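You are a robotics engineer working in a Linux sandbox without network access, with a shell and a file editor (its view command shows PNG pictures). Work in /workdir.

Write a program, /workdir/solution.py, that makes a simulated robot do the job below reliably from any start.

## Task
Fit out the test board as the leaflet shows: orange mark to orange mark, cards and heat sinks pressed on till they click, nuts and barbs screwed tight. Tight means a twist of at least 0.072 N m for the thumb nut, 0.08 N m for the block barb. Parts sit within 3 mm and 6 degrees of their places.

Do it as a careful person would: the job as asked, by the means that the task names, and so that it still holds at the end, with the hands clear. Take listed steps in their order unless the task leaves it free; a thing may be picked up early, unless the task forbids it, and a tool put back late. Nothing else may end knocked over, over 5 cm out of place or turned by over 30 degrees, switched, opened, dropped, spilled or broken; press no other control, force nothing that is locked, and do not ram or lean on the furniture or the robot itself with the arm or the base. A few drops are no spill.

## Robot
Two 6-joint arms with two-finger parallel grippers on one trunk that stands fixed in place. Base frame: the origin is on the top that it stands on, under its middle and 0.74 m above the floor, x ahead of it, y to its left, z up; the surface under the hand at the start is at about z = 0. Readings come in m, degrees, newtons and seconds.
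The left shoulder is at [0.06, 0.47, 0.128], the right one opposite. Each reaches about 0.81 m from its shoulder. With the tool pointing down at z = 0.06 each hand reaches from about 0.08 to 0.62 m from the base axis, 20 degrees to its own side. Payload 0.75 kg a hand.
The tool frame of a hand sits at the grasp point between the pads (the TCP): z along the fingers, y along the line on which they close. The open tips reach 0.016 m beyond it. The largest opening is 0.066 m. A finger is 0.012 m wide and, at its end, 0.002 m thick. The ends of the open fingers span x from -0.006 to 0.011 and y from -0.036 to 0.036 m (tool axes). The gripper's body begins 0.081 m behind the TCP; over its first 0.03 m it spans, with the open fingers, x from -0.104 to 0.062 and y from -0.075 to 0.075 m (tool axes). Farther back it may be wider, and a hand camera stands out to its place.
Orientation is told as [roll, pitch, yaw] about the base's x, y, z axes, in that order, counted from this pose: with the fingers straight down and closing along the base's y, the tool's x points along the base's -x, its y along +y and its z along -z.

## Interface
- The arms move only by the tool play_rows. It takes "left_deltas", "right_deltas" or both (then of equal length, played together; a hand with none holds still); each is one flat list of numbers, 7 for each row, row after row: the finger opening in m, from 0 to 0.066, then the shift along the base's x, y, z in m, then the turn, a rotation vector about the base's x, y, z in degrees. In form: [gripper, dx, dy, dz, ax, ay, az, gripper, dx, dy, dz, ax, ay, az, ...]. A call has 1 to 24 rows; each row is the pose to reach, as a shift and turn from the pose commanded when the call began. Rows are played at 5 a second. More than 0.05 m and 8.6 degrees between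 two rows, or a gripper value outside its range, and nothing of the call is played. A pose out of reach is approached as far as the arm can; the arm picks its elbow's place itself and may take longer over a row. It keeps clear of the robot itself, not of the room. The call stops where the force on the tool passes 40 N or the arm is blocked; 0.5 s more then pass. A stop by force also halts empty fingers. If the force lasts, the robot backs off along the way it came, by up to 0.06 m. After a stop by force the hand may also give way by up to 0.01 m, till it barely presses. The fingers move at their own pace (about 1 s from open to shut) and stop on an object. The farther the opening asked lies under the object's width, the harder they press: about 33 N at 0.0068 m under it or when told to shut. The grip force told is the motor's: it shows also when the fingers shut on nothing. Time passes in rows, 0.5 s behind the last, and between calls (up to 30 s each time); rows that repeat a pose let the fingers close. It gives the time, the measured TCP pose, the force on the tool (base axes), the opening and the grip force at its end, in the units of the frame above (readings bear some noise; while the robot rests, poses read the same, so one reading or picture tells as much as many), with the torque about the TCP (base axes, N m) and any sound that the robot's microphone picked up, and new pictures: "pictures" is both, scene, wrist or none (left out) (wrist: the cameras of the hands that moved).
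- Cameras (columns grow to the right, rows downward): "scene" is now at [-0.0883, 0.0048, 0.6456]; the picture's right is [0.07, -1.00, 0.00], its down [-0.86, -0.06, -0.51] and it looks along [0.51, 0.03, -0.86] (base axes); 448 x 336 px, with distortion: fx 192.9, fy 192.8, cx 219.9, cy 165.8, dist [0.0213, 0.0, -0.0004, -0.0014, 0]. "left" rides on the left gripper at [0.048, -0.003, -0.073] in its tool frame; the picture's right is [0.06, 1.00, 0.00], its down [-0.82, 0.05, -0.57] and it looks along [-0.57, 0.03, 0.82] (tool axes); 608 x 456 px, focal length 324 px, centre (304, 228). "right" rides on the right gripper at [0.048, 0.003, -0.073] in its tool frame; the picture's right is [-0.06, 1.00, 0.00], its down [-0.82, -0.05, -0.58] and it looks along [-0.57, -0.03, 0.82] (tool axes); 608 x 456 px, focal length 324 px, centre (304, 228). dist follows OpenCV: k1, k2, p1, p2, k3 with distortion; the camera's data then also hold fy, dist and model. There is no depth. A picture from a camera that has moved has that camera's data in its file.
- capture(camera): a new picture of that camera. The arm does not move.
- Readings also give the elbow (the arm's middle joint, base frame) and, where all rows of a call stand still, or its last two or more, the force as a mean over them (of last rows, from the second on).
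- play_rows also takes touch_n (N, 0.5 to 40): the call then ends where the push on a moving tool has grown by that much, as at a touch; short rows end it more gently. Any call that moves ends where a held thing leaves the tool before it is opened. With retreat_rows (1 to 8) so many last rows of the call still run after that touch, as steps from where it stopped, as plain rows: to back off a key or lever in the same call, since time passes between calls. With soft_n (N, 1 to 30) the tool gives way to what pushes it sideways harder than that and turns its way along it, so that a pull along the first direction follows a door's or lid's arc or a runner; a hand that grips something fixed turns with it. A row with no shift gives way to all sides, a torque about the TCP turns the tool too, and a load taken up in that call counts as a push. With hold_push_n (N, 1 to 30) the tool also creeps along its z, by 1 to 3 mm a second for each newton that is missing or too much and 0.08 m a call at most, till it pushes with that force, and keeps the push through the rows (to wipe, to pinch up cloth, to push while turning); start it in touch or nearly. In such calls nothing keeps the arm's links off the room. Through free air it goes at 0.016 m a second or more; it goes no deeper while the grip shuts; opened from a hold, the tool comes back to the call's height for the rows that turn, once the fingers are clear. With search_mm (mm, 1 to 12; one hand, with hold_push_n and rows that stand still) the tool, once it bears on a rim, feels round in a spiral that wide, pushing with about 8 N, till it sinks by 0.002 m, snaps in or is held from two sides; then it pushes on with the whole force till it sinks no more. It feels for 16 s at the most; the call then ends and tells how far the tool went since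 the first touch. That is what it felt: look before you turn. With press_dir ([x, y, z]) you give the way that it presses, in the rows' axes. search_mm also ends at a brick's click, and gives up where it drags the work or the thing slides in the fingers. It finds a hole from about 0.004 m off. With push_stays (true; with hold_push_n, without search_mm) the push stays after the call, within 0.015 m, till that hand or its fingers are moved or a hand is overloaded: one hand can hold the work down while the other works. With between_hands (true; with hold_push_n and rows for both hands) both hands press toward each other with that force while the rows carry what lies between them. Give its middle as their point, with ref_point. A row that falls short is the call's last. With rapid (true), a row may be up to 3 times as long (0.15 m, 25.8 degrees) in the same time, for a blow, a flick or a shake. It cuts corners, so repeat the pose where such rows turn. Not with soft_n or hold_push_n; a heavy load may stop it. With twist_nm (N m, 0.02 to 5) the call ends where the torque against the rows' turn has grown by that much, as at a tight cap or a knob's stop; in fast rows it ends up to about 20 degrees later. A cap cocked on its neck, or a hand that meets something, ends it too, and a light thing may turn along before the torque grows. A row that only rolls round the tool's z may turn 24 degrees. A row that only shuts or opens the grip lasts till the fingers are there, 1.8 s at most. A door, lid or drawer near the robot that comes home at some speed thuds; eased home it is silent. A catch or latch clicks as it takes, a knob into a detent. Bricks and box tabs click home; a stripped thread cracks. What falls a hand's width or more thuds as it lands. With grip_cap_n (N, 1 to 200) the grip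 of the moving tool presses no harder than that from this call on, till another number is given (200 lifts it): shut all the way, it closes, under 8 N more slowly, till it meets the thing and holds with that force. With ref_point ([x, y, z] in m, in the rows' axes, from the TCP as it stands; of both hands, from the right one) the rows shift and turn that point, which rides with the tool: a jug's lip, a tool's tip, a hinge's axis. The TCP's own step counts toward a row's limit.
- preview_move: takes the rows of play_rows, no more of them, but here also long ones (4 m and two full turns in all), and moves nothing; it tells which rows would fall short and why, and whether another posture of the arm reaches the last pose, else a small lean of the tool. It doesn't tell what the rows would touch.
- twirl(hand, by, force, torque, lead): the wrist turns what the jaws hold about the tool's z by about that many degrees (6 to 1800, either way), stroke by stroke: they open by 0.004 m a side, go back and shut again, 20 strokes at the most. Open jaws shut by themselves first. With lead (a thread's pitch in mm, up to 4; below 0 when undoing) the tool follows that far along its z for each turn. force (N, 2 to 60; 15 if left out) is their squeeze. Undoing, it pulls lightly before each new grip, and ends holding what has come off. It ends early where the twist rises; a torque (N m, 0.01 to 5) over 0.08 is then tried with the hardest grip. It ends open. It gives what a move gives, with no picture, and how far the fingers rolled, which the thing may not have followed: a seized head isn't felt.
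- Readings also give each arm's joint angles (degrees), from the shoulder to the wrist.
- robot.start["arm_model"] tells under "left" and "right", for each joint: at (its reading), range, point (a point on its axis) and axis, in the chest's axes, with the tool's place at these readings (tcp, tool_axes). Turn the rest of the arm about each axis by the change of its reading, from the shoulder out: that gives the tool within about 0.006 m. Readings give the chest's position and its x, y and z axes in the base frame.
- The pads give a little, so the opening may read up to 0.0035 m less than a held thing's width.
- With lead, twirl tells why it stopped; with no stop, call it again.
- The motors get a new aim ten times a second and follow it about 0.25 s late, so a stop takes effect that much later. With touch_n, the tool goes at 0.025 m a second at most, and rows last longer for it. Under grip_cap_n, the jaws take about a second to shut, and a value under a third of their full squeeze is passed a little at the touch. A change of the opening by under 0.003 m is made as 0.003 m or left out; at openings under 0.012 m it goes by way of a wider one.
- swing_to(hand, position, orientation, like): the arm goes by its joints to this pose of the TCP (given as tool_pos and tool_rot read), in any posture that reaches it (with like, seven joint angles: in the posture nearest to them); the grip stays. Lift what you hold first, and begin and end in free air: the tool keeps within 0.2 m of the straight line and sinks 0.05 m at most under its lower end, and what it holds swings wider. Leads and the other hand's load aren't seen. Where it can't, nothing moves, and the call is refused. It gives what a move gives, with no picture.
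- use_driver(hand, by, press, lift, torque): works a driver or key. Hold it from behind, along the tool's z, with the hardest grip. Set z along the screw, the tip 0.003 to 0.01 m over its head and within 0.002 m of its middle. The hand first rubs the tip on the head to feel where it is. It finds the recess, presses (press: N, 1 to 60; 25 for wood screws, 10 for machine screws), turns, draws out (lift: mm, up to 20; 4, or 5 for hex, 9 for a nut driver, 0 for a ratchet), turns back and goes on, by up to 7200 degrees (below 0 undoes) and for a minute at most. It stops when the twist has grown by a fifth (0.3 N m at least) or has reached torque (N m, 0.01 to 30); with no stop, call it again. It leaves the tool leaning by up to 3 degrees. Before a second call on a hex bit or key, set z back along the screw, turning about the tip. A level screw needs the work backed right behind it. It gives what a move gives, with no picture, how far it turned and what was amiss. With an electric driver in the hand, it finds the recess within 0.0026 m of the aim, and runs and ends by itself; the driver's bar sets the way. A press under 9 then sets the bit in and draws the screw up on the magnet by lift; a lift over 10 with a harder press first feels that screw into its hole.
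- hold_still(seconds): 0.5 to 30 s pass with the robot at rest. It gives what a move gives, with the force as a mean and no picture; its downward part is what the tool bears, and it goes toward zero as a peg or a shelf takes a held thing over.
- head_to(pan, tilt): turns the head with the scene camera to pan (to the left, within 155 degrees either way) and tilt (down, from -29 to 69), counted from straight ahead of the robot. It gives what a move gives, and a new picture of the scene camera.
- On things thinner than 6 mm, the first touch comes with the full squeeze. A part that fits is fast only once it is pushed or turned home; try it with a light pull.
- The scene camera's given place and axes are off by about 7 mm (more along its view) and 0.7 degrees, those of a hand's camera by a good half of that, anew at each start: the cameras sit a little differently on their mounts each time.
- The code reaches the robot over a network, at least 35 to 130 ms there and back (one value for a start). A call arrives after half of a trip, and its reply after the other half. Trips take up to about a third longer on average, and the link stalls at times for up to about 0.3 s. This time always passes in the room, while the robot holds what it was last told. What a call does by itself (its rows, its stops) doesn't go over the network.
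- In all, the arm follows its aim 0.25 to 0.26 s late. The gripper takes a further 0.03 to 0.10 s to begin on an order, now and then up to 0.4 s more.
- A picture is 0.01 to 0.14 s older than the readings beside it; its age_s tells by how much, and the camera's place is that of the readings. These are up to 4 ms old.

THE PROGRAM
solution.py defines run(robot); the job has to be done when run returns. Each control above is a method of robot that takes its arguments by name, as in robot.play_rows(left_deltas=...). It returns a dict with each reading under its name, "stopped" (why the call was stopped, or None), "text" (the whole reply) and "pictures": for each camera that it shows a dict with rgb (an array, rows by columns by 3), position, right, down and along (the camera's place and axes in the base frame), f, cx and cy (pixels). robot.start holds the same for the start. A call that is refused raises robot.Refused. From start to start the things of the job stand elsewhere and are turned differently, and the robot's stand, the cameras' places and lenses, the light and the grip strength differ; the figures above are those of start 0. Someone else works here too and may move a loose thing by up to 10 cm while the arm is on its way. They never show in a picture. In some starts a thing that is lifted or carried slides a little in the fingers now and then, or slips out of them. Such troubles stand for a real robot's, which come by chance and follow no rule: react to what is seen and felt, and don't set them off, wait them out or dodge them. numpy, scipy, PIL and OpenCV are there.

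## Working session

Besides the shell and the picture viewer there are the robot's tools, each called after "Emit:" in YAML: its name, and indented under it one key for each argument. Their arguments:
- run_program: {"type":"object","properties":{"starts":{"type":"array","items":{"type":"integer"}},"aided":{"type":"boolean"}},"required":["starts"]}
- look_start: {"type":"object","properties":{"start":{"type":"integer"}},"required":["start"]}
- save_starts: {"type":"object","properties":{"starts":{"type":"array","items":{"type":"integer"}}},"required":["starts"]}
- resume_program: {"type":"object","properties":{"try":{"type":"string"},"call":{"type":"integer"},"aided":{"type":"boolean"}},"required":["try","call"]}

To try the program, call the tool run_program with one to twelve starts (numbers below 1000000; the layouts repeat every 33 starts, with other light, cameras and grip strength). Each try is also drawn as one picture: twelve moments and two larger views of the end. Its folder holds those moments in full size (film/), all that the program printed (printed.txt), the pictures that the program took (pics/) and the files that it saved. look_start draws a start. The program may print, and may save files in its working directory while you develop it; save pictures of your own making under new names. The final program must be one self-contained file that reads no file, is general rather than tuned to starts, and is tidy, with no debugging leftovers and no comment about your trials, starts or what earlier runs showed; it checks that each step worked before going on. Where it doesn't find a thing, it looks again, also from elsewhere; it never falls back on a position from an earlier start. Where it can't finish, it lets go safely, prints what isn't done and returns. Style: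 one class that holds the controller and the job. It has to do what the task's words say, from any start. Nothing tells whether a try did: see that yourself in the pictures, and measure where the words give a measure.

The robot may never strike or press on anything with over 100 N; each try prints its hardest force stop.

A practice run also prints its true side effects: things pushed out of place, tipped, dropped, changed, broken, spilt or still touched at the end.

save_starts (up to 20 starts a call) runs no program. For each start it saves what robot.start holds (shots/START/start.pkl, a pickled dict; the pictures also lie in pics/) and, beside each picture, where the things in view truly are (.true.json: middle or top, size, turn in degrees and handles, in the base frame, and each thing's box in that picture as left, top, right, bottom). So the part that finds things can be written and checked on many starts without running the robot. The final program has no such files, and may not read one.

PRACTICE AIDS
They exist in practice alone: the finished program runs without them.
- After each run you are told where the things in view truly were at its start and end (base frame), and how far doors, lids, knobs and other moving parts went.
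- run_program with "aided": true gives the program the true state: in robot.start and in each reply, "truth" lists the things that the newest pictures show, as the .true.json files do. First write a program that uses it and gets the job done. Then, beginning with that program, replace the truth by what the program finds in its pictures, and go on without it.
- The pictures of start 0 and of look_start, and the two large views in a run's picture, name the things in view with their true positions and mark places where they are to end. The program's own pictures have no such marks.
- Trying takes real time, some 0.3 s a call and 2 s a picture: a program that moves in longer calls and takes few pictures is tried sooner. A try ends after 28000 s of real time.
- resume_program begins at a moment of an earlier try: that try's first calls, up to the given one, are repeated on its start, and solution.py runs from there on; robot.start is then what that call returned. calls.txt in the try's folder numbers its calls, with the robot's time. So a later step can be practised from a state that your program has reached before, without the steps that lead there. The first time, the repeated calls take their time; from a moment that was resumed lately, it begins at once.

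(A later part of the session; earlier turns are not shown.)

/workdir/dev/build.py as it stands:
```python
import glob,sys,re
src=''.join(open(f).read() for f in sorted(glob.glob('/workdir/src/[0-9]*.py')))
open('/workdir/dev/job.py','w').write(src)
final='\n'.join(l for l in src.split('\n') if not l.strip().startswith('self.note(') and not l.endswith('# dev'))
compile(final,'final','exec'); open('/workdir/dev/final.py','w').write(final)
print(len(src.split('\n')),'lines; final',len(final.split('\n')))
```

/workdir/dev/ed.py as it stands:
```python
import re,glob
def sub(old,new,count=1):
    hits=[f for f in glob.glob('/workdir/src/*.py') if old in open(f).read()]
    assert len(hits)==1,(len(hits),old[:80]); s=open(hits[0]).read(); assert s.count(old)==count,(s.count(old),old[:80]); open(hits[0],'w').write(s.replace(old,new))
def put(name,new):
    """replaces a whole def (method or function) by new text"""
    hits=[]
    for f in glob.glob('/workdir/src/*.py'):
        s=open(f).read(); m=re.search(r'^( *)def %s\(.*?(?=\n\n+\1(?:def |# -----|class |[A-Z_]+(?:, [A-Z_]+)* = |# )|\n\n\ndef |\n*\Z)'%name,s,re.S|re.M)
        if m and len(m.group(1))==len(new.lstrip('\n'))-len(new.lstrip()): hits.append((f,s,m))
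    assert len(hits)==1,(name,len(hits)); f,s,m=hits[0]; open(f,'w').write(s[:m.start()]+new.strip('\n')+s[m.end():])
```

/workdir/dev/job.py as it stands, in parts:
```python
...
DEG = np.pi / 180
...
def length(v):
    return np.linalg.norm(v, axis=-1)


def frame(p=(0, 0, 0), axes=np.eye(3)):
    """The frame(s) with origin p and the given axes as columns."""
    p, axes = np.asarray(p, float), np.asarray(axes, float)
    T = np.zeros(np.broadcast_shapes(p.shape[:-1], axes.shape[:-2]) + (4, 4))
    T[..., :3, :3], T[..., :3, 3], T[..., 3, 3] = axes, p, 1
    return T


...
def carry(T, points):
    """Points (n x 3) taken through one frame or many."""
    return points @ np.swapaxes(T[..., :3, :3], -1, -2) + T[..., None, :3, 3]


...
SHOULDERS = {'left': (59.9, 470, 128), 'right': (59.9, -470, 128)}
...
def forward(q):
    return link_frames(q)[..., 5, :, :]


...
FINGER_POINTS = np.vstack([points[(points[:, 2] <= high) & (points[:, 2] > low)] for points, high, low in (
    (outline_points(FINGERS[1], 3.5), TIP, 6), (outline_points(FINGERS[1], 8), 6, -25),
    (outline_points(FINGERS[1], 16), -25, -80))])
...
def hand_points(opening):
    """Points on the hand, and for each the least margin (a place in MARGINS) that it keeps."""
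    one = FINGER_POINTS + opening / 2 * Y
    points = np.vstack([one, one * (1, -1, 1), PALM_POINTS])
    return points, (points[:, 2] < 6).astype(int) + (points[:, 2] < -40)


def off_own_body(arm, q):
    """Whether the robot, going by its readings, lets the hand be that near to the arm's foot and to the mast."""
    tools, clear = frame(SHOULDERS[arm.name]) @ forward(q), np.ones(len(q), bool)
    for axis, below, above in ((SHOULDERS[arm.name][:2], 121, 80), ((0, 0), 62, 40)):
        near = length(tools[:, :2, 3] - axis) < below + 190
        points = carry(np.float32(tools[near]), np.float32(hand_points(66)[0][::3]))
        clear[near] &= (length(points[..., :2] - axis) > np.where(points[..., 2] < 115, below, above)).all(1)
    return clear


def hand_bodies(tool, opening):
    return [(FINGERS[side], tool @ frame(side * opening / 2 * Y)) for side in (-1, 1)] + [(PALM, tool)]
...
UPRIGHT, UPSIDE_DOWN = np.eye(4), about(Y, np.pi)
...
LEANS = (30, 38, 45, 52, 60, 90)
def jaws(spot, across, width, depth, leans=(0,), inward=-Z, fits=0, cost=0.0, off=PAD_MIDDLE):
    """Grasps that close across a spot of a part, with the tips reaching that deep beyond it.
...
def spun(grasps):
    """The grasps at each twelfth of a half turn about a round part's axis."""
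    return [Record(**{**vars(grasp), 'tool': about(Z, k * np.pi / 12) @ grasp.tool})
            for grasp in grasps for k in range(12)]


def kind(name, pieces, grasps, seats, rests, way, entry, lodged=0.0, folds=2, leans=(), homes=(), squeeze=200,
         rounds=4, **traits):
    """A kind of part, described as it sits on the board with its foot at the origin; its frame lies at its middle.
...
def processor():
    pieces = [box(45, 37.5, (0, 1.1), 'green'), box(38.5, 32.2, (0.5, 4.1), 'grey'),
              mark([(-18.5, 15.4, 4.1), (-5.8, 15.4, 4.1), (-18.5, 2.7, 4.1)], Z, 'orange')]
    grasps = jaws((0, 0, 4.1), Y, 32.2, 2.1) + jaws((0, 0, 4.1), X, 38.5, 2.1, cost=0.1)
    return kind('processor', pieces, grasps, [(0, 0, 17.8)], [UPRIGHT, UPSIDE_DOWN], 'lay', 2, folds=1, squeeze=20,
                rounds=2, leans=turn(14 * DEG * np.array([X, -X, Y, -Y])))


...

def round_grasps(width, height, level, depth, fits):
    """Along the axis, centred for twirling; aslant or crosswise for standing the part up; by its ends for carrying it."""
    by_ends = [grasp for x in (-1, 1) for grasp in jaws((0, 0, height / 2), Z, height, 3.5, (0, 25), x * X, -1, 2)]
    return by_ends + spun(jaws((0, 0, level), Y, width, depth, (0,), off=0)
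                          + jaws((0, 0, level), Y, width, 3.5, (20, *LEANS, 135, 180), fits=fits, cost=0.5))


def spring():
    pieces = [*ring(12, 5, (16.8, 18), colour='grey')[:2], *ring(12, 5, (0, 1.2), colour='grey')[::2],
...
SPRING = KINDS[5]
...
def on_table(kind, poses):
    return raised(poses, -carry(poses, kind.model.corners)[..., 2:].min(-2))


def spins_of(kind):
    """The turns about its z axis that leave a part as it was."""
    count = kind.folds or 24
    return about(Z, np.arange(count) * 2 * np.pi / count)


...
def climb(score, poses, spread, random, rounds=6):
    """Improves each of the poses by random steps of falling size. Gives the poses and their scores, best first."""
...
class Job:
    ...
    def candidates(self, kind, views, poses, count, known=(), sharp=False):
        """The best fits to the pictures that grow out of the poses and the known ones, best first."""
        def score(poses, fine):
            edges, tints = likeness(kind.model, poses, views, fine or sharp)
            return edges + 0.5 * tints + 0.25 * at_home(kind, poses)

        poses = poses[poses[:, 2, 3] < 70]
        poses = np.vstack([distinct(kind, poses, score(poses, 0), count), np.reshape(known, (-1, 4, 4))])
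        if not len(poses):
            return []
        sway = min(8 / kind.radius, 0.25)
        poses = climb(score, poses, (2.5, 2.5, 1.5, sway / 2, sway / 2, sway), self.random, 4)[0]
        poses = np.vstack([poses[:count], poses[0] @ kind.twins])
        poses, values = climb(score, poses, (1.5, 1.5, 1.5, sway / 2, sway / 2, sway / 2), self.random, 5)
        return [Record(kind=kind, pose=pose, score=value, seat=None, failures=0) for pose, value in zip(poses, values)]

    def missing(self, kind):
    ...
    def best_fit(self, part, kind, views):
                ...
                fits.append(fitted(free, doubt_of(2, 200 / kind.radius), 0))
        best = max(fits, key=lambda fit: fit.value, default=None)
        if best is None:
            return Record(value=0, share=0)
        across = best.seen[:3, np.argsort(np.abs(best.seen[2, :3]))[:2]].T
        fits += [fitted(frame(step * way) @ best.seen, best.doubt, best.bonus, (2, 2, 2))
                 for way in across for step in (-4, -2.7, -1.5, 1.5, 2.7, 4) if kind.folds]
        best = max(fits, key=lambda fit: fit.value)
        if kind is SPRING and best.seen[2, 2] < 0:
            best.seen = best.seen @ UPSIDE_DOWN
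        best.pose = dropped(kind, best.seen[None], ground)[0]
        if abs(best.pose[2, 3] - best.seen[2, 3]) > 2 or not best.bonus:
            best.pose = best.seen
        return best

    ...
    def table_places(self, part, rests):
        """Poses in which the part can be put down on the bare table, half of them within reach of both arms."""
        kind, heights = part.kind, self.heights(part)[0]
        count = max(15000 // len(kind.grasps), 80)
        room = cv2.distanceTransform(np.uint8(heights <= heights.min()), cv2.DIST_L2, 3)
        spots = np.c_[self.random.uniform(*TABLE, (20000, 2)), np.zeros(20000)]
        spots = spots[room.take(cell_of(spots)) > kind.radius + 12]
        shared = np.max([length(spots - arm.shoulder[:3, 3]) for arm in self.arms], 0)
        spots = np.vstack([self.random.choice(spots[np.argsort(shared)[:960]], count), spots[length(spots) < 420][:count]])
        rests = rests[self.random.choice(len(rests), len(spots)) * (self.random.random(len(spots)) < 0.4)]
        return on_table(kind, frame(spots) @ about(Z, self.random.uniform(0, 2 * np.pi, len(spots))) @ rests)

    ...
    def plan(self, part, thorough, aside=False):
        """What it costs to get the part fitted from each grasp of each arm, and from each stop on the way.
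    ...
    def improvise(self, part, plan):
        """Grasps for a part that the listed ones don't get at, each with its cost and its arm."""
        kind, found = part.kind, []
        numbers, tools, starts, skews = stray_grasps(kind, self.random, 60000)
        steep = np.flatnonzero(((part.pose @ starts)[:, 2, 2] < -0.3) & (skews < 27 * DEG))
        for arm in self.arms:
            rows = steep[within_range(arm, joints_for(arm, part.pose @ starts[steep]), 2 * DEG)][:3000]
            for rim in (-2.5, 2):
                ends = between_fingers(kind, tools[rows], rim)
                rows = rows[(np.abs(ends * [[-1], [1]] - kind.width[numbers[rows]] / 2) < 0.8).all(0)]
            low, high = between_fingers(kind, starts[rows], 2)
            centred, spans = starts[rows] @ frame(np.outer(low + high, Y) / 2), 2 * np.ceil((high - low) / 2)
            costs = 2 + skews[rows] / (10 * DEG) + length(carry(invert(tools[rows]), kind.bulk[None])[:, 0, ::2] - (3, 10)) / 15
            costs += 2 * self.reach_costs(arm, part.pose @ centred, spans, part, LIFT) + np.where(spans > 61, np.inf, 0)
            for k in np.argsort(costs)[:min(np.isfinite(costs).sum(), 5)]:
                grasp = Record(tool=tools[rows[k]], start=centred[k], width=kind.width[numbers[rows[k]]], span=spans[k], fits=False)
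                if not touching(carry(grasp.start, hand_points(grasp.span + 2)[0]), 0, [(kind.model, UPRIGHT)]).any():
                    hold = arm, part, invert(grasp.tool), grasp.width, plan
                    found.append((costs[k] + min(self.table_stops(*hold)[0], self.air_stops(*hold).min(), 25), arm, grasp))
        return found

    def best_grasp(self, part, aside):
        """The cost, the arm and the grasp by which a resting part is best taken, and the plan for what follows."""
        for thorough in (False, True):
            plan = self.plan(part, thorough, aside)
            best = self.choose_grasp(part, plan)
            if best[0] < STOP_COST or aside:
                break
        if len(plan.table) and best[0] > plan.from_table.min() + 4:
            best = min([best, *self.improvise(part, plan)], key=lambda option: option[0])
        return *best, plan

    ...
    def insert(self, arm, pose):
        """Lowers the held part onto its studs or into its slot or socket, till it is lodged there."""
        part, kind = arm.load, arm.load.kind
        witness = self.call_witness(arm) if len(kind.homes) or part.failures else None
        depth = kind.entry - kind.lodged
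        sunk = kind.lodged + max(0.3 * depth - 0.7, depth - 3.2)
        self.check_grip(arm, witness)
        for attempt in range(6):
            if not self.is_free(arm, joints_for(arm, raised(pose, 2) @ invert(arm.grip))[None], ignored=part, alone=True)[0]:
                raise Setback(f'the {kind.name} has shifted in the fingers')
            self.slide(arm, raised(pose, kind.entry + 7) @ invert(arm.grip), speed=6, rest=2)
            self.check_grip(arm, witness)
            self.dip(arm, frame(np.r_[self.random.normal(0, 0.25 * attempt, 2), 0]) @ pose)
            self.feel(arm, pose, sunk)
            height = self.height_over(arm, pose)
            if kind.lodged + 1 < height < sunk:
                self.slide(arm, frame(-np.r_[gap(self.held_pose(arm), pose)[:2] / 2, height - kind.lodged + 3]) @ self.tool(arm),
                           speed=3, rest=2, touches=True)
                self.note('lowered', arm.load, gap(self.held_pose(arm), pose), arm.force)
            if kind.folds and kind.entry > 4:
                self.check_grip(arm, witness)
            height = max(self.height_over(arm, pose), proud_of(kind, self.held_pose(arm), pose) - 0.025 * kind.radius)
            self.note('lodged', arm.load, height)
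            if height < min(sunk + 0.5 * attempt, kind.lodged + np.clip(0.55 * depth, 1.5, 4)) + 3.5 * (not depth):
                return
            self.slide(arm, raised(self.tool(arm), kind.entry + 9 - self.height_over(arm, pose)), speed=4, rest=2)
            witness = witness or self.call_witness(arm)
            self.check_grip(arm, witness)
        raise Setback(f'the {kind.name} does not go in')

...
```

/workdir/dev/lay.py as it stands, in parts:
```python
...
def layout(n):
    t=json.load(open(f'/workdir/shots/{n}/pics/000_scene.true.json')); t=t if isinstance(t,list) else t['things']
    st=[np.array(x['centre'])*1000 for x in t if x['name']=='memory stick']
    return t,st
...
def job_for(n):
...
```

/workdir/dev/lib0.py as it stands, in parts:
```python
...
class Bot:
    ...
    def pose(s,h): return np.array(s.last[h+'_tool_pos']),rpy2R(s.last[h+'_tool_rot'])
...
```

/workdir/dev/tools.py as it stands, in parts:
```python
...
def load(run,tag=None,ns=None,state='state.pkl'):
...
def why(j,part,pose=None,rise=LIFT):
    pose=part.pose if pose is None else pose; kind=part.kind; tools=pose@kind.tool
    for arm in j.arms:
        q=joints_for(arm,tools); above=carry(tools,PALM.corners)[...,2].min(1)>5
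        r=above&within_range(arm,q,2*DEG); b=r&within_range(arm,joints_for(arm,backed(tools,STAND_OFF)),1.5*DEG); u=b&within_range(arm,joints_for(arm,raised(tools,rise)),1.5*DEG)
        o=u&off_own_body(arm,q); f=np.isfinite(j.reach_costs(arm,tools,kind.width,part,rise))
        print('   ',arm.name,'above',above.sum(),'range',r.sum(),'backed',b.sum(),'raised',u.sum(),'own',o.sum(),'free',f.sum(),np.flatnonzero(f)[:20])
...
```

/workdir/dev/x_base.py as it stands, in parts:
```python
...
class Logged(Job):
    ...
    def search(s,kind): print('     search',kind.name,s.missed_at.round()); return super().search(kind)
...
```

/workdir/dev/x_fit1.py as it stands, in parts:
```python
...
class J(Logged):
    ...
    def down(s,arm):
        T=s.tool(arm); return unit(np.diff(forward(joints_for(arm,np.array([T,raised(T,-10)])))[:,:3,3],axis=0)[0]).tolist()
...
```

```bash
cd /workdir/dev; grep -l preview *.py; ls ../runs | sed 's/_start.*//' | uniq -c | tr '\n' ' '; python3 - <<'EOF'
from tools import *
import json
ims=[]
for n,name,near in ((2,'square heat sink',(60,333)),(7,'mounting spring',(25,-341)),(15,'mounting spring',(115,-370)),(31,'narrow heat sink',(24,343))):
    t=json.load(open(f'/workdir/shots/{n}/pics/000_scene.true.json')); t=t if isinstance(t,list) else t['things']
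    x=min([x for x in t if x['name']==name],key=lambda x:length(np.array(x['centre'][:2])*1000-near)); print(x)
    im=cv2.imread(f'/workdir/shots/{n}/pics/000_scene.png'); b=x.get('box') or x.get('box_px'); cx,cy=int((b[0]+b[2])/2),int((b[1]+b[3])/2)
    im=cv2.copyMakeBorder(im,60,60,60,60,cv2.BORDER_CONSTANT); ims.append(cv2.resize(im[cy:cy+120,cx:cx+120],(400,400),interpolation=cv2.INTER_CUBIC))
cv2.imwrite('/workdir/v/a.png',np.hstack(ims))
EOF
```

```text
x_self.py
      1 002       1 004       1 005       2 006       1 007       1 008       3 009       2 010       3 011       3 012       8 013       6 014       3 015       2 016       1 017       2 018       3 019       4 020       1 021       6 022       1 023       5 024       2 025       5 026       8 027 {'name': 'square heat sink', 'centre': [0.06, 0.333, 0.008], 'size': [0.053, 0.032, 0.015], 'yaw': -31.0, 'tilt': 0, 'foot_top_z': [0.0, 0.015], 'box': [139, 183, 153, 196]}
{'name': 'mounting spring', 'centre': [0.025, -0.341, 0.009], 'size': [0.012, 0.012, 0.018], 'yaw': 92.0, 'tilt': 0, 'foot_top_z': [0.0, 0.018], 'box': [324, 245, 331, 250]}
{'name': 'mounting spring', 'centre': [0.115, -0.37, 0.009], 'size': [0.012, 0.012, 0.018], 'yaw': -155.0, 'tilt': 0, 'foot_top_z': [0.0, 0.018], 'box': [344, 200, 352, 205]}
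{'name': 'narrow heat sink', 'centre': [0.024, 0.343, 0.007], 'size': [0.069, 0.014, 0.02], 'yaw': -13.0, 'tilt': 90, 'foot_top_z': [0.0, 0.014], 'box': [117, 191, 135, 211]}
```

View /workdir/v/a.png

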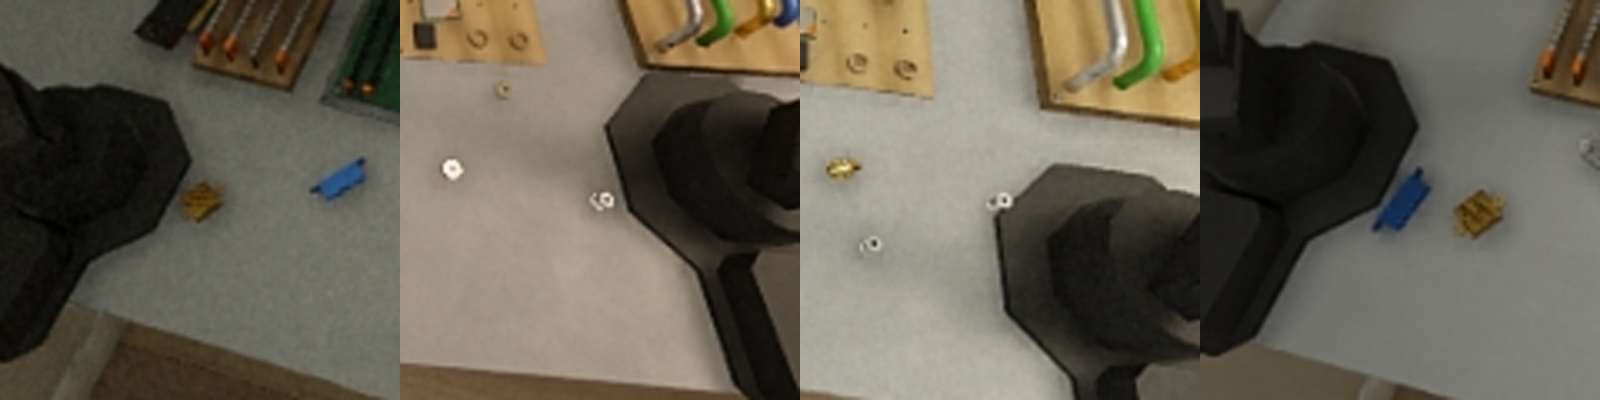

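```bash
cd /workdir/dev; cat x_self.py; ls ../runs | tr '\n' ' ' | cut -c1-900; grep -l -i "preview" ../runs/*/printed.txt ../runs/*/calls.txt ../runs/*/out.txt 2>/dev/null
```

```text
from x_base import *
def go(robot):
    j=Logged(robot); rnd=np.random.default_rng(j.start_no); out=[]
    for arm in j.arms: j.anchor(arm); j.follow(arm,j.arc_way(arm.q,j.parking(arm,25)),50); j.anchor(arm)
    for arm in j.arms:
        sh=np.array(SHOULDERS[arm.name]); side=np.sign(sh[1]); n=0
        while n<330:
            mode=n%3
            centre=sh[:2] if mode<2 else np.zeros(2)
            a=rnd.uniform(-2.2,2.2) if mode<2 else rnd.uniform(-0.6,2.6)*side
            d=np.array([np.cos(a),np.sin(a),0]); z=rnd.choice([rnd.uniform(5,60),rnd.uniform(5,330)])
            lean=rnd.uniform(0,1)**1.3*1.5; az=rnd.uniform(0,7)
            R=facing(-Z*np.cos(lean)+np.sin(lean)*np.array([np.cos(az),np.sin(az),0]),about(Z,rnd.uniform(0,7))[:3,1])
            rs=np.arange(330,20,-8) if mode<2 else np.arange(280,0,-8)
            T=frame(np.r_[centre,z]+rs[:,None]*d-sh,R[:3,:3]); q=inverse(T); ok=within_range(arm,q,1*DEG)&(carry(T,PALM.corners)[...,2].min(1)+128>5)
            if ok.sum()<8: continue
            last=np.flatnonzero(ok)[-1]; first=last
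            while first>0 and ok[first-1] and last-first<18: first-=1
            if last-first<8 or rs[last]>(230 if mode<2 else 150): continue
            way=j.arc_way(arm.aim,q[first]); way=way[np.linspace(0,len(way)-1,6).round().astype(int)[1:]]
            rows=np.vstack([way,q[first+1:last+1]])
            steps=gap(forward(rows),forward(arm.aim)); deltas=np.c_[np.full(len(rows),0.066),steps[:,:3]/1000,steps[:,3:]/DEG]
            try: r=robot.preview_move(**{arm.name+'_deltas':deltas.ravel().tolist()})
            except robot.Refused as e: print('refused',e); n+=1; continue
            out.append((arm.name,mode,rows,r['text'])); n+=1
            if n<12: print(arm.name,mode,len(rows),r['text'][:700])
    pickle.dump(out,open('self.pkl','wb'))
002_start1 004_start0 005_start0 006_start0 006_start7 007_start0 008_start0 009_start0 009_start13 009_start20 010_start0 010_start13 011_start0 011_start33 011_start4 012_start0 012_start23 012_start9 013_start13 013_start16 013_start20 013_start26 013_start3 013_start30 013_start4 013_start5 014_start0 014_start1 014_start10 014_start12 014_start4 014_start7 015_start0 015_start1 015_start7 016_start1 016_start7 017_start0 018_start0 018_start1 019_start0 019_start1 019_start3 020_start0 020_start1 020_start4 020_start5 021_start3 022_start0 022_start1 022_start12 022_start20 022_start4 022_start7 023_start0 024_start0 024_start1 024_start12 024_start4 024_start7 025_start0 025_start1 026_start0 026_start1 026_start12 026_start4 026_start7 027_start11 027_start14 027_start2 027_start20 027_start23 027_start5 027_start6 027_start8 
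../runs/008_start0/calls.txt
../runs/025_start0/calls.txt
../runs/025_start1/calls.txt
```

```bash
cd /workdir/dev; python3 - <<'EOF'
from tools import *
import re,collections
D=sum((pickle.load(open(f'../runs/025_start{n}/self.pkl','rb')) for n in (0,1)),[])
print(len(D)); print(collections.Counter(re.sub(r'[\d.-]+','N',d[3])[:150] for d in D).most_common(8))
for d in D[:6]: print(d[0],d[1],len(d[2]),d[3][:500])
EOF
```

```text
1320
[('every row is in reach', 591), ('right hand would fall short: row N, N, N, N, N, N, N, N, N, N, N, N, N, N, N, N, N, N, N (row N: joint N at its end (N is at the shoulder); short by N', 46), ('left hand would fall short: row N, N, N, N, N, N, N, N, N, N, N, N, N, N, N, N, N, N, N (row N: joint N at its end (N is at the shoulder); short by N ', 38), ("left hand would fall short: row N, N, N, N, N (row N: the arm would meet the robot's body; short by N m and N degrees; no clear posture reaches the la", 35), ("right hand would fall short: row N, N, N, N (row N: the arm would meet the robot's body; short by N m and N degrees; no clear posture reaches the last", 32), ("left hand would fall short: row N, N, N, N (row N: the arm would meet the robot's body; short by N m and N degrees; no clear posture reaches the last ", 31), ("right hand would fall short: row N, N, N (row N: the arm would meet the robot's body; short by N m and N degrees; no clear posture reaches the last po", 31), ("left hand would fall short: row N, N (row N: the arm would meet the robot's body; short by N m and N degrees; no clear posture reaches the last pose f", 30)]
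left 0 23 left hand would fall short: row 16, 17, 18, 19, 20, 21, 22, 23 (row 16: the arm would meet the robot's body; short by 0.009 m and 0.0 degrees; no clear posture reaches the last pose from here)
left 1 23 left hand would fall short: row 20, 21, 22, 23 (row 20: the arm would meet the robot's body; short by 0.01 m and 0.0 degrees; no clear posture reaches the last pose from here)
left 2 23 left hand would fall short: row 19, 20, 21, 22, 23 (row 19: the arm would meet the robot's body; short by 0.005 m and 0.0 degrees; no clear posture reaches the last pose from here)
left 0 23 left hand would fall short: row 23 (row 23: the arm would meet the robot's body; short by 0.007 m and 0.0 degrees; no clear posture reaches the last pose from here; it does with the tool turned by [12.0, 27.0, 4.0] degrees about the base axes)
left 1 18 left hand would fall short: row 5, 6, 7, 8, 9, 10, 11, 12, 13, 14, 15, 16, 17, 18 (row 5: joint 6 at its end (1 is at the shoulder); short by 0.004 m and 32.0 degrees; another posture of the arm reaches the last pose)
left 2 23 left hand would fall short: row 23 (row 23: the arm would meet the robot's body; short by 0.007 m and 0.0 degrees; no clear posture reaches the last pose from here; it does with the tool turned by [-4.0, 14.0, -3.0] degrees about the base axes)
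```

```bash
cd /workdir/dev; cat > /tmp/s.py <<'EOF'
from tools import *
import re
D=sum((pickle.load(open(f'../runs/025_start{n}/self.pkl','rb')) for n in (0,1)),[])
P=hand_points(66)[0]; nf=2*len(FINGER_POINTS)
rows=[]
for name,mode,q,text in D:
    if mode==2: continue
    m=re.search(r"row (\d+): the arm would meet the robot's body; short by ([\d.]+) m",text)
    if not m or int(m.group(1))<=6: continue
    k=int(m.group(1))-1; short=float(m.group(2))*1000
    side=1 if name=='left' else -1
    T=forward(q[k-1]); pts=carry(T,P)+(0,0,128); r=length(pts[:,:2]); low=pts[:,2]<115
    i=np.argmin(np.where(low,r,r+41))
    rows.append((np.degrees(np.arctan2(pts[i,1],pts[i,0]))*side,pts[i,2],r[i],i<nf,P[i,2],short,np.degrees(q[k,0])*side,np.degrees(np.arccos(-T[2,2]))))
R=np.array(rows); R=R[(R[:,3]>0)&(R[:,1]<115)]
R=R[np.argsort(R[:,0])]
print('azimuth z r(last passing) finger toolz short waist lean'); print(R[:,[0,1,2,4,5,6,7]].round().astype(int).tolist())
EOF
PYTHONPATH=. python3 /tmp/s.py
```

```text
Traceback (most recent call last):
  File "/tmp/s.py", line 1, in <module>
    from tools import *
  File "/workdir/dev/tools.py", line 2, in <module>
    from job import *
  File "/workdir/dev/job.py", line 11, in <module>
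    import cv2
ModuleNotFoundError: No module named 'cv2'
```

```bash
cd /workdir/dev; PYTHONPATH=.:$PYTHONPATH python3 /tmp/s.py
```

```text
azimuth z r(last passing) finger toolz short waist lean
[[-92, 37, 113, 16, 7, -57, 49], [-86, 62, 107, 16, 9, -69, 44], [-85, 47, 107, 16, 9, -64, 28], [-85, 97, 106, 16, 8, -70, 71], [-84, 112, 96, -57, 10, -70, 0], [-84, 115, 64, 16, 5, -56, 47], [-81, 107, 100, -57, 11, -68, 10], [-78, 109, 104, -32, 8, -62, 11], [-73, 75, 111, -26, 8, -45, 49], [-73, 113, 90, 16, 9, -73, 79], [-73, 101, 103, -57, 6, -53, 29], [-72, 47, 112, 0, 6, -62, 29], [-71, 70, 112, -32, 9, -39, 69], [-71, 112, 104, -17, 4, -48, 39], [-70, 62, 109, 16, 5, -58, 44], [-67, 115, 87, -25, 11, -55, 11], [-66, 63, 122, -15, 3, -40, 49], [-65, 111, 91, -32, 8, -46, 16], [-64, 113, 100, -11, 3, -70, 1], [-63, 110, 101, -57, 11, -73, 3], [-62, 101, 109, -40, 10, -49, 10], [-62, 41, 117, 16, 4, -40, 43], [-62, 102, 111, -57, 3, -52, 7], [-60, 65, 116, 16, 4, -60, 55], [-60, 95, 110, -32, 7, -53, 9], [-59, 62, 115, 16, 9, -23, 55], [-57, 115, 64, 10, 5, -51, 7], [-57, 111, 112, -26, 4, -46, 18], [-56, 79, 115, -15, 10, -55, 20], [-56, 5, 105, 16, 5, -65, 49], [-56, 40, 114, 16, 9, -48, 18], [-55, 113, 109, -54, 4, -56, 6], [-55, 75, 122, -32, 4, -67, 29], [-53, 111, 105, -57, 9, -44, 4], [-53, 31, 112, 16, 11, -71, 50], [-52, 107, 109, -57, 8, -65, 4], [-51, 82, 122, -25, 4, -73, 49], [-50, 113, 64, 16, 5, -64, 85], [-49, 54, 119, 16, 6, -66, 52], [-48, 109, 61, 10, 10, -55, 2], [-48, 106, 116, -57, 8, -53, 6], [-46, 113, 111, -54, 3, -35, 2], [-46, 99, 116, -57, 9, -45, 20], [-46, 112, 108, -17, 8, -51, 7], [-45, 109, 116, -57, 3, -37, 2], [-41, 42, 116, 16, 11, -50, 23], [-41, 110, 114, -57, 4, -43, 7], [-39, 105, 114, -57, 7, -25, 12], [-38, 104, 122, -57, 7, -49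, 18], [-37, 24, 117, 16, 4, -43, 44], [-32, 49, 116, 16, 11, -34, 27], [-31, 44, 118, 16, 9, -35, 27], [-31, 112, 108, -54, 9, -49, 15], [-30, 62, 118, 16, 10, -13, 50], [-29, 109, 107, -4, 4, -15, 23], [-28, 96, 119, -57, 5, -1, 57], [-28, 113, 108, -57, 6, -43, 15], [-28, 106, 114, -57, 9, -26, 18], [-27, 63, 123, -15, 7, -38, 25], [-27, 112, 107, -57, 11, -27, 4], [-26, 17, 115, 16, 9, -6, 38], [-26, 111, 75, 16, 9, -43, 23], [-22, 115, 111, -54, 6, -47, 3], [-19, 107, 116, -57, 4, -13, 1], [-19, 113, 108, -57, 5, -11, 0], [-18, 36, 118, 16, 7, -11, 20], [-17, 110, 75, -54, 3, 13, 60], [-17, 53, 119, 16, 5, -34, 35], [-17, 97, 119, -57, 5, -10, 33], [-17, 18, 110, 16, 11, 3, 36], [-16, 21, 116, 16, 5, -20, 30], [-15, 30, 114, 16, 8, -13, 43], [-15, 52, 118, 16, 6, -1, 39], [-14, 105, 115, -40, 7, -4, 15], [-14, 101, 65, 16, 9, -30, 21], [-14, 33, 119, 14, 5, -12, 20], [-13, 110, 109, -32, 6, 30, 29], [-13, 46, 118, 16, 5, -3, 27], [-12, 93, 115, -54, 8, -30, 26], [-12, 105, 104, -57, 9, -24, 1], [-12, 115, 105, 0, 10, -55, 82], [-12, 37, 111, 16, 10, -28, 56], [-12, 114, 106, -57, 4, -22, 4], [-11, 115, 105, -57, 6, 18, 18], [-11, 115, 96, -57, 10, -32, 21], [-10, 104, 111, -40, 7, -20, 9], [-10, 89, 111, -57, 9, -15, 26], [-10, 43, 112, 16, 10, -1, 19], [-10, 40, 109, 16, 11, -23, 49], [-9, 63, 116, 16, 4, 20, 40], [-9, 101, 76, 16, 5, 5, 20], [-9, 23, 112, 16, 5, 1, 40], [-8, 113, 107, -57, 6, -12, 28], [-8, 32, 116, 16, 3, 9, 50], [-7, 43, 118, -15, 3, 7, 36], [-7, 65, 111, 16, 7, 9, 46], [-6, 104, 102, -57, 7, -14, 2], [-4, 112, 106, -53, 4, -16, 4], [-3, 22, 116, 16, 5, -10, 26], [-2, 65, 107, 16, 8, -4, 64], [-2, 96, 118, -57, 3, 20, 20], [0, 59, 112, 16, 5, -6, 38], [1, 92, 100, 16, 6, 3, 34], [1, 16, 111, 16, 9, -11, 34], [2, 34, 116, 16, 3, -13, 18], [2, 102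, 107, -57, 9, 5, 1], [3, 111, 113, -57, 10, -17, 40], [3, 68, 113, 16, 6, 2, 55], [4, 37, 111, 16, 9, 29, 46], [4, 88, 116, 16, 7, 20, 31], [5, 96, 68, 11, 10, 43, 50], [5, 54, 113, 16, 6, 19, 55], [5, 90, 108, 10, 10, 25, 35], [6, 84, 113, 16, 9, 55, 58], [7, 114, 60, -11, 7, -1, 10], [8, 68, 120, -57, 7, 17, 17], [8, 109, 111, -57, 5, 3, 9], [8, 108, 110, -57, 3, 16, 2], [9, 113, 59, 0, 9, -2, 0], [10, 115, 112, -54, 9, 10, 15], [10, 34, 117, 16, 9, 31, 35], [10, 114, 103, -57, 8, 32, 3], [10, 38, 115, 16, 8, 9, 29], [11, 105, 109, -40, 5, 19, 9], [11, 104, 105, -57, 11, -20, 42], [11, 109, 108, -57, 8, 0, 3], [12, 70, 121, -25, 7, 1, 26], [12, 114, 64, 7, 7, -10, 0], [13, 38, 117, 16, 7, 22, 41], [14, 59, 116, -15, 11, -6, 46], [14, 39, 120, 16, 5, 30, 47], [14, 82, 120, 16, 4, 22, 75], [15, 114, 113, -57, 4, 9, 8], [16, 100, 68, 16, 6, 16, 30], [17, 110, 66, 16, 11, 26, 71], [17, 5, 115, 16, 4, 23, 34], [19, 107, 117, -57, 9, 15, 17], [20, 49, 124, 16, 3, 10, 29], [21, 40, 119, 16, 8, 4, 37], [21, 107, 106, -32, 5, 54, 26], [21, 95, 120, -15, 6, 47, 44], [22, 114, 94, -21, 6, -31, 38], [22, 111, 108, -57, 9, 32, 1], [22, 115, 117, -57, 8, 29, 12], [22, 11, 117, 16, 10, 41, 29], [23, 80, 122, 16, 5, -1, 73], [23, 103, 120, -40, 4, 57, 65], [23, 46, 117, 16, 10, 37, 48], [24, 107, 105, -32, 7, 7, 12], [24, 48, 122, 16, 6, 2, 44], [26, 115, 59, 16, 10, 0, 31], [27, 25, 113, 16, 7, 59, 68], [28, 98, 113, -32, 7, 61, 27], [29, 102, 122, -57, 4, 30, 3], [29, 106, 120, -57, 7, 25, 13], [31, 99, 117, -32, 11, 30, 15], [31, 37, 125, 16, 4, 43, 35], [32, 111, 114, -40, 4, 12, 6], [33, 115, 110, -11, 5, 36, 1], [34, 109, 108, -57, 9, 51, 2], [34, 30, 118, 16, 8, 9, 53], [34, 110, 111, -57, 4, 51, 5], [35, 98, 118, -32, 8, 42, 14], [35, 18, 116, 16, 5, 35, 34], [38, 112, 64, 14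, 10, 7, 15], [39, 98, 68, 16, 9, 13, 64], [39, 69, 117, 16, 10, 37, 59], [40, 113, 67, 6, 5, 16, 11], [42, 88, 119, -15, 7, 25, 30], [42, 100, 120, -57, 3, 36, 3], [44, 114, 111, -54, 10, 33, 3], [44, 107, 118, -57, 5, 43, 1], [45, 114, 104, -54, 9, 47, 4], [46, 107, 119, -57, 3, 55, 11], [46, 110, 108, -57, 10, 52, 2], [46, 107, 118, -57, 5, 58, 9], [47, 109, 109, -57, 11, 48, 2], [48, 113, 111, -32, 6, 50, 12], [49, 114, 109, -40, 10, 3, 47], [50, 71, 115, 16, 9, 45, 59], [50, 78, 116, 16, 8, 56, 69], [51, 15, 110, 16, 8, 44, 40], [52, 105, 61, 16, 10, 48, 39], [52, 112, 111, -54, 4, 60, 0], [53, 110, 102, -17, 8, 45, 3], [57, 108, 109, -57, 7, 57, 10], [57, 100, 115, -57, 6, 44, 1], [58, 115, 56, 16, 7, 48, 49], [60, 107, 109, -57, 11, 52, 18], [66, 102, 116, -57, 6, 61, 12], [70, 115, 99, -57, 8, 52, 3], [72, 98, 106, -57, 4, 56, 27], [86, 114, 111, -15, 4, 49, 68], [101, 71, 119, 16, 5, 59, 65]]
```

```bash
cd /workdir/dev; cat > /tmp/x.py <<'EOF'
from ed import *
put('round_grasps','''
def round_grasps(width, height, level, depth, fits):
    """Along the axis, centred for twirling; aslant for standing the part up; crosswise or by its ends for carrying it."""
    by_ends = [grasp for x in (-1, 1) for grasp in jaws((0, 0, height / 2), Z, height, 3.5, (0, 25), x * X, -1, 2)]
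    return by_ends + spun(jaws((0, 0, level), Y, width, depth, (0,), off=0)
                          + jaws((0, 0, level), Y, width, 3.5, (20, 90, 180), fits=fits, cost=0.5)
                          + jaws((0, 0, level), Y, width, min(width / 2 - 4.7, 3.5), (*LEANS[:-1], 135), cost=0.5))
''')
put('off_own_body','''
def off_own_body(arm, q):
    """Whether the robot, going by its readings, lets the hand be that near to the arm's foot and to the mast."""
    tools, clear = frame(SHOULDERS[arm.name]) @ forward(q), np.ones(len(q), bool)
    for axis, below, above in ((SHOULDERS[arm.name][:2], (112, 118, 118, 112, 109, 110, 118), 80), ((0, 0), (62,) * 7, 40)):
        near = length(tools[:, :2, 3] - axis) < 310
        x, y, z = np.moveaxis(carry(np.float32(tools[near]), np.float32(hand_points(66)[0][::3])) - (*axis, 0), -1, 0)
        low_down = np.interp(np.abs(np.arctan2(y, x)), np.arange(7) * 20 * DEG, below)
        clear[near] &= (np.hypot(x, y) > np.where(z < 115, low_down, above)).all(1)
    return clear
''')
sub('costs = 2 + skews[rows]','costs = 4 + skews[rows]')
sub('best[0] > plan.from_table.min() + 4','best[0] > plan.from_table.min() + 6')
EOF
PYTHONPATH=. python3 /tmp/x.py; cd ..; python3 dev/build.py; cd dev; grep -n "off_own_body" ../src/*.py; time python3 lay.py
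```

```text
2443 lines; final 2421
../src/22_room.py:88:def off_own_body(arm, q):
../src/60_robot.py:202:        free[free] = off_own_body(arm, q[free])
0 [-303.  -25.] nut(lying) [193  47] 10.6 ; barb(lying) [ 564 -176] 12.7 *
1 [-303.  -25.] narrow(lying) [120  72] 12.4 *; barb(lying) [145 -54] 11.1 ; barb(lying) [ 378 -144] 10.4 
2 [-303. -125.] processor [ 274 -123] inf ; square [ 60 333] 8.3 *; nut [ 198 -285] 8.0 ; barb(lying) [470 -63] 11.1 
3 [-253.  -25.] spring(lying) [ 339 -122] 12.1 ; narrow(lying) [ 78 125] 13.6 *; long [ 37 264] 9.3 *; barb(lying) [  41 -126] 12.9 *; barb(lying) [65 70] 18.2 *
4 [-303.  -25.] narrow(lying) [245 508] 11.3 ; barb(lying) [ 425 -132] 10.4 
5 [-303.   25.] long [ 75 126] 9.9 *; barb(lying) [ 451 -235] 10.4 ; barb(lying) [ 116 -191] 11.1 
6 [-303.  -25.] narrow(lying) [106 108] 12.9 *
7 [-253.  -25.] spring [  25 -341] 11.1 *; long [ 36 261] 8.0 *
8 [-253.  -75.] barb(lying) [71 62] 9.1 *
9 [-253.   25.] narrow(lying) [ 70 312] 25.5 *
10 [-303.  -75.] processor [ 242 -125] inf ; barb(lying) [144  79] 12.5 *
11 [-303.  -25.] narrow(lying) [ 94 260] 12.8 *; barb(lying) [ 370 -119] 11.0 
12 [-303.  -25.] barb(lying) [161 -63] 9.3 *; barb(lying) [ 166 -311] 24.3 *
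13 [-303.  -25.] long [491 154] 7.4 *; square [ 28 234] 8.7 *
14 [-303.  -25.] 
15 [-303.  -25.] spring [ 115 -370] 9.2 *; narrow(lying) [196 416] 12.9 *
16 [-303.  -25.] barb(lying) [ 355 -317] 10.0 
17 [-303.  -25.] narrow(lying) [189 384] 12.5 *
18 [-303.  -75.] processor [ 317 -145] inf ; narrow(lying) [330 562] 11.1 ; square [ 38 190] 6.2 ; barb(lying) [138 -40] 18.3 *
19 [-303.  -25.] 
20 [-303.  -25.] narrow(lying) [221 440] 12.8 *; long [ 96 309] 8.0 *; barb(lying) [ 86 -71] 19.1 *; barb(lying) [ 404 -170] 10.6 *
21 [-303.  -25.] narrow(lying) [398 510] 10.5 ; barb(lying) [148 -13] 12.4 *; barb(lying) [ 422 -170] 9.8 
22 [-303.  -75.] processor [ 255 -178] inf ; barb(lying) [ 369 -267] 11.2 
23 [-303. -225.] barb(lying) [404 -39] 11.2 
24 [-253.  -75.] barb(lying) [ 99 -28] 13.3 *
25 [-303. -125.] nut [ 264 -157] 7.7 ; barb(lying) [165 168] 13.6 *; barb(lying) [ 160 -184] 9.1 *
26 [-303. -225.] nut(lying) [199 -54] 13.7 *; nut(lying) [193 110] 9.7 *; barb(lying) [151 -50] 13.1 *
27 [-253.   25.] narrow(lying) [ 87 339] 11.0 *; barb(lying) [ 134 -252] 24.6 *
28 [-253.   25.] spring(lying) [ 331 -176] 9.1 *; long [504 225] inf ; barb(lying) [ 392 -197] 11.6 
29 [-253.  -75.] narrow(lying) [ 38 121] 25.2 *; barb(lying) [ 88 -93] 12.4 *
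30 [-253.   25.] barb(lying) [ 111 -293] 11.3 ; barb(lying) [  12 -290] 13.3 *
31 [-253.   25.] spring(lying) [146 -68] 12.6 *; narrow(lying) [ 24 343] inf ; square [ 31 273] 6.8 ; barb(lying) [  84 -294] 16.7 *; barb(lying) [ 438 -156] 13.7 *
32 [-303.  -25.] narrow(lying) [159 310] 11.4 ; barb(lying) [478 -20] 11.1 ; barb(lying) [ 195 -145] 11.0 
real	2m1.939s
user	1m58.392s
sys	0m4.620s
```

```bash
cd /workdir/dev; cat > /tmp/s.py <<'EOF'
from lay import *
for n,name in ((10,'processor'),(2,'processor'),(22,'processor'),(18,'processor')):
    j=job_for(n); p=[p for p in j.parts if p.kind.name==name][0]; print(n,p.pose[:3,3],p.pose[:3,2]); why(j,p)
    plan=j.plan(p,True); print(plan.held, np.isfinite(plan.from_table).sum(),len(plan.table))
    print([ (x['centre'],x['yaw'],x['tilt']) for x in layout(n)[0] if x['name']==name])
EOF
PYTHONPATH=.:$PYTHONPATH python3 /tmp/s.py; grep -n -A12 "===== processor" ../runs/027_start2/out.txt | cut -c1-170
```

```text
10 [ -61.   -200.     15.95] [0. 0. 1.]
    left above 4 range 0 backed 0 raised 0 own 0 free 0 []
    right above 4 range 4 backed 4 raised 4 own 4 free 4 [0 1 2 3]
[[0.  0.  0.1 0.2]
 [inf inf inf inf]] 443 6759
[([0.242, -0.125, 0.016], -1.0, 0)]
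2 [ -29.   -248.      5.95] [0. 0. 1.]
    left above 4 range 0 backed 0 raised 0 own 0 free 0 []
    right above 4 range 4 backed 4 raised 4 own 4 free 4 [0 1 2 3]
[[0.   0.   0.1  0.17]
 [ inf  inf  inf  inf]] 408 6237
[([0.274, -0.123, 0.013], -5.0, 13)]
22 [ -48.   -253.     11.95] [0. 0. 1.]
    left above 4 range 0 backed 0 raised 0 own 0 free 0 []
    right above 4 range 4 backed 4 raised 4 own 4 free 4 [0 1 2 3]
[[0.  0.  0.1 0.2]
 [inf inf inf inf]] 300 6320
[([0.255, -0.178, 0.011], -14.0, 11)]
18 [  14.   -220.      5.95] [0. 0. 1.]
    left above 4 range 0 backed 0 raised 0 own 0 free 0 []
    right above 4 range 4 backed 4 raised 4 own 4 free 4 [0 1 2 3]
[[0.  0.  0.1 0.2]
 [inf inf inf inf]] 596 6532
[([0.317, -0.145, 0.01], -8.0, 12)]
6:===== processor t 193.7
7-saved w/at110.pk 110 calls 286 s real 27.5 s cpu, t None
8- 115 examined 0.70 [0.0 0.0 0.0 | 0.0 0.0 0.0] 0.56 left 0 processor at [ -29.3 -247.7   12.6] up [-0.15 -0.14  0.98] true [ -29. -248.   13.] yaw -5.0 tilt 13 1.20
9-     take processor left 0 lean 12 w 32.2 fits True
10- 119 stand-off [-0.2 -0.3 0.4 | -0.6 -0.4 -0.1] 0.77  
11- 121 arrived [0.5 -0.4 2.9 | -0.5 -0.0 -0.0]  
12- 125 settled [-0.1 0.4 0.4 | -0.2 0.1 -0.1]  
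13- 127 closed -0.20 18.80  
14- 129   other [-0.1 0.1 0.3 | 0.2 -0.3 -0.1] 1.58 1.55 0.65 0.65  
15- 129 grip [0.0 -0.2 -0.1 | 0.6 -0.3 -0.2] 0.65 [-0.3 -0.2 -0.6 | 0.6 -0.1 -0.2] False  
16-saved w/at129.pk 129 calls 326 s real 28.8 s cpu, t None
17- 131   other [-0.1 -0.0 0.2 | -0.2 -0.2 -0.1] 0.54 0.55 0.54 0.55  
18- 131 grip [-0.1 0.0 -0.2 | -0.1 -0.2 -0.0] 0.55 [-0.4 -0.2 -0.7 | 0.4 -0.3 -0.2] False  
```

```bash
cd /workdir/dev; cat > /tmp/x.py <<'EOF'
from ed import *
sub('''    grasps = jaws((0, 0, 4.1), Y, 32.2, 2.1) + jaws((0, 0, 4.1), X, 38.5, 2.1, cost=0.1)
''','''    grasps = [grasp for across, width in ((Y, 32.2), (X, 38.5)) for lean, depth in ((0, 2.1), (11, 1.4), (22, 0.5))
              for grasp in jaws((0, 0, 4.1), across, width, depth, (lean,), fits=lean, cost=lean / 10)]
''')
sub('count = max(15000 // len(kind.grasps), 80)','count = np.clip(15000 // len(kind.grasps), 80, 400)')
sub('''        return on_table(kind, frame(spots) @''','''        rests = rests @ spins_of(kind)[self.random.integers(kind.folds or 1, size=len(spots))]
        return on_table(kind, frame(spots) @''')
sub('''max(0.3 * depth - 0.7, depth - 3.2)
''','''max(0.3 * depth - 0.7, depth - 3.2, 1.1)
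''')
sub('''        poses, values = climb(score, poses, (1.5, 1.5, 1.5, sway / 2, sway / 2, sway / 2), self.random, 5)
''','''        poses, values = climb(score, poses, (1.5, 1.5, 1.5, sway / 2, sway / 2, sway / 2), self.random, 5)
        poses = right_way_up(kind, poses)
''')
sub('''        if kind is SPRING and best.seen[2, 2] < 0:
            best.seen = best.seen @ UPSIDE_DOWN
''','''        best.seen = right_way_up(kind, best.seen)
''')
sub('''def spins_of(kind):''','''def right_way_up(kind, poses):
    """A spring is alike at both ends, so it is never noted as upside down."""
    return np.where((poses[..., 2:3, 2:3] < -0.5) & (kind is SPRING), poses @ UPSIDE_DOWN, poses)


def spins_of(kind):''')
EOF
PYTHONPATH=. python3 /tmp/x.py; cd ..; python3 dev/build.py; cd dev; cat e2.py; cat e11.py; cat g4.py
```

```text
2450 lines; final 2428
"""benchmark of locate on logged examine events"""
import sys,re; sys.path.insert(0,'/workdir/dev')
from tools import *
only=os.environ.get('K',''); ims=[]; nbad=0; N=0
for run in sys.argv[1:]:
    for line in open(f'/workdir/runs/{run}/out.txt'):
        m=re.match(r'\s*(\d+) (examined|not found).*?(processor|long heat sink|square heat sink|narrow heat sink|water block|mounting spring|thumb nut|block barb|memory stick|graphics card) at \[(.*?)\]',line)
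        if not m or only not in m.group(3): continue
        n=int(m.group(1)); p=np.array(m.group(4).split(),float); V,st=load(run,ns=range(n-4,n+1)); V=V[-2:]; j=dummy(st)
        j.parts=[Record(kind=KIND[k],pose=T,seat=s) for k,T,s in V[-1].parts]; part=min([q for q in j.parts if q.kind.name==m.group(3)],key=lambda q:length(q.pose[:3,3]-p))
        t=time.process_time(); ok=j.locate(part,V); t=time.process_time()-t
        c=[(np.array(x['centre'])*1000+st.shift,x) for v in V for x in v.truth if x['name']==m.group(3)]; N+=1
        c,x=min(c,key=lambda c:length(c[0]-p)) if c else (p*np.nan,{})
        tilt=np.degrees(np.arccos(part.pose[2,2])); bad=not ok or length(c-part.pose[:3,3])>1.6 or abs(tilt-x.get('tilt',tilt))>3.5 and part.kind.name!='graphics card'
        nbad+=bad
        if bad or only: print(run,n,m.group(3),ok,'share %.2f'%getattr(part,'share',0),'err',part.pose[:3,3]-c,'tilt %.0f'%tilt,x.get('tilt'),'%.1fs'%t); ims+=[crop(v,[(part.kind.model,part.pose)],p,part.kind.radius+15,260) for v in V]
print(nbad,'bad of',N)
if ims: sheet(ims[:24],6)
from tools import *
# grip_in benchmark: from the logged prior, and from a prior that is wrong by a slide or a swing
j=Job.__new__(Job); j.random=np.random.default_rng(0); j.note=lambda *a:None; R=np.random.default_rng(1); res={}
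for d in sorted(glob.glob('/workdir/runs/02[2-4]_*')):
    run=os.path.basename(d)
    try: V,st=load(run)
    except Exception as e: continue
    seen=set(); j.arms=st.arms; j.base=st.base; j.leaflet=st.leaflet
    for v in V:
        if not v.load: seen=set(); continue
        name,g,grip=v.load; K=KIND[name]
        if len(seen)>=3: continue
        first=not seen; seen.add(v.n)
        if name=='block barb': g+=12; grip=invert(K.grasps[g]) if 1 else grip
        elif not K.folds: g+=12
        arm=Record(**{**vars(v.arm),'load':Record(kind=K),'grasp':g,'grip':grip,'share':0 if first else 0.5}); t=time.time()
        base,share=j.grip_in(arm,v,None); dt=time.time()-t
        foot=lambda T:(T@frame(K.foot))[:3,3]
        down=-v.tool[2,:3]*(1,0,1); pads=frame((PAD_MIDDLE,0,TIP-5)); out=[]
        for step in (np.r_[-2*down,0,0,0],np.r_[-5*down,0,0,0],np.r_[0,0,0,0,8*DEG,0],np.r_[0,0,0,0,-18*DEG,0]):
            arm.grip=nudged(pads,step)@invert(pads)@base; arm.share=0.5; got,sh=j.grip_in(arm,v,None)
            out.append('%.1f/%.0f'%(length(foot(got)-foot(base)),np.degrees(np.arccos(min(1,got[:3,2]@base[:3,2])) if not K.folds else length(gap(got,base)[3:]))))
        gg=gap(base,grip); print(run,v.n,name[:12],'share %.2f'%share,'moved',gg[:3].round(1),(gg[3:]/DEG).round(),' '.join(out),'%.2fs'%dt)
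from tools import *
# raw and overlaid in-hand pictures: g4.py RUN n...
V,st=load(sys.argv[1],ns=[int(n) for n in sys.argv[2:]]); ims=[]
for v in V:
    K=KIND[v.load[0]]; T=v.tool@v.load[2]
    im=cv2.resize((255*(v.rgb[:,204:404]/255.)**0.7).astype(np.uint8),None,fx=2,fy=2,interpolation=cv2.INTER_CUBIC); ims.append(im.copy())
    P=carry(T,K.model.edges[vis(K.model,T,v),:3]); P=P[unhidden(v,P,v.blockers)]
    for p in (project(v,P)[0]-(204,0))*2+0.5: cv2.circle(im,(int(p[0]*4),int(p[1]*4)),5,(255,0,255),-1,cv2.LINE_AA,2)
    ims.append(im)
sheet(ims,4)
```

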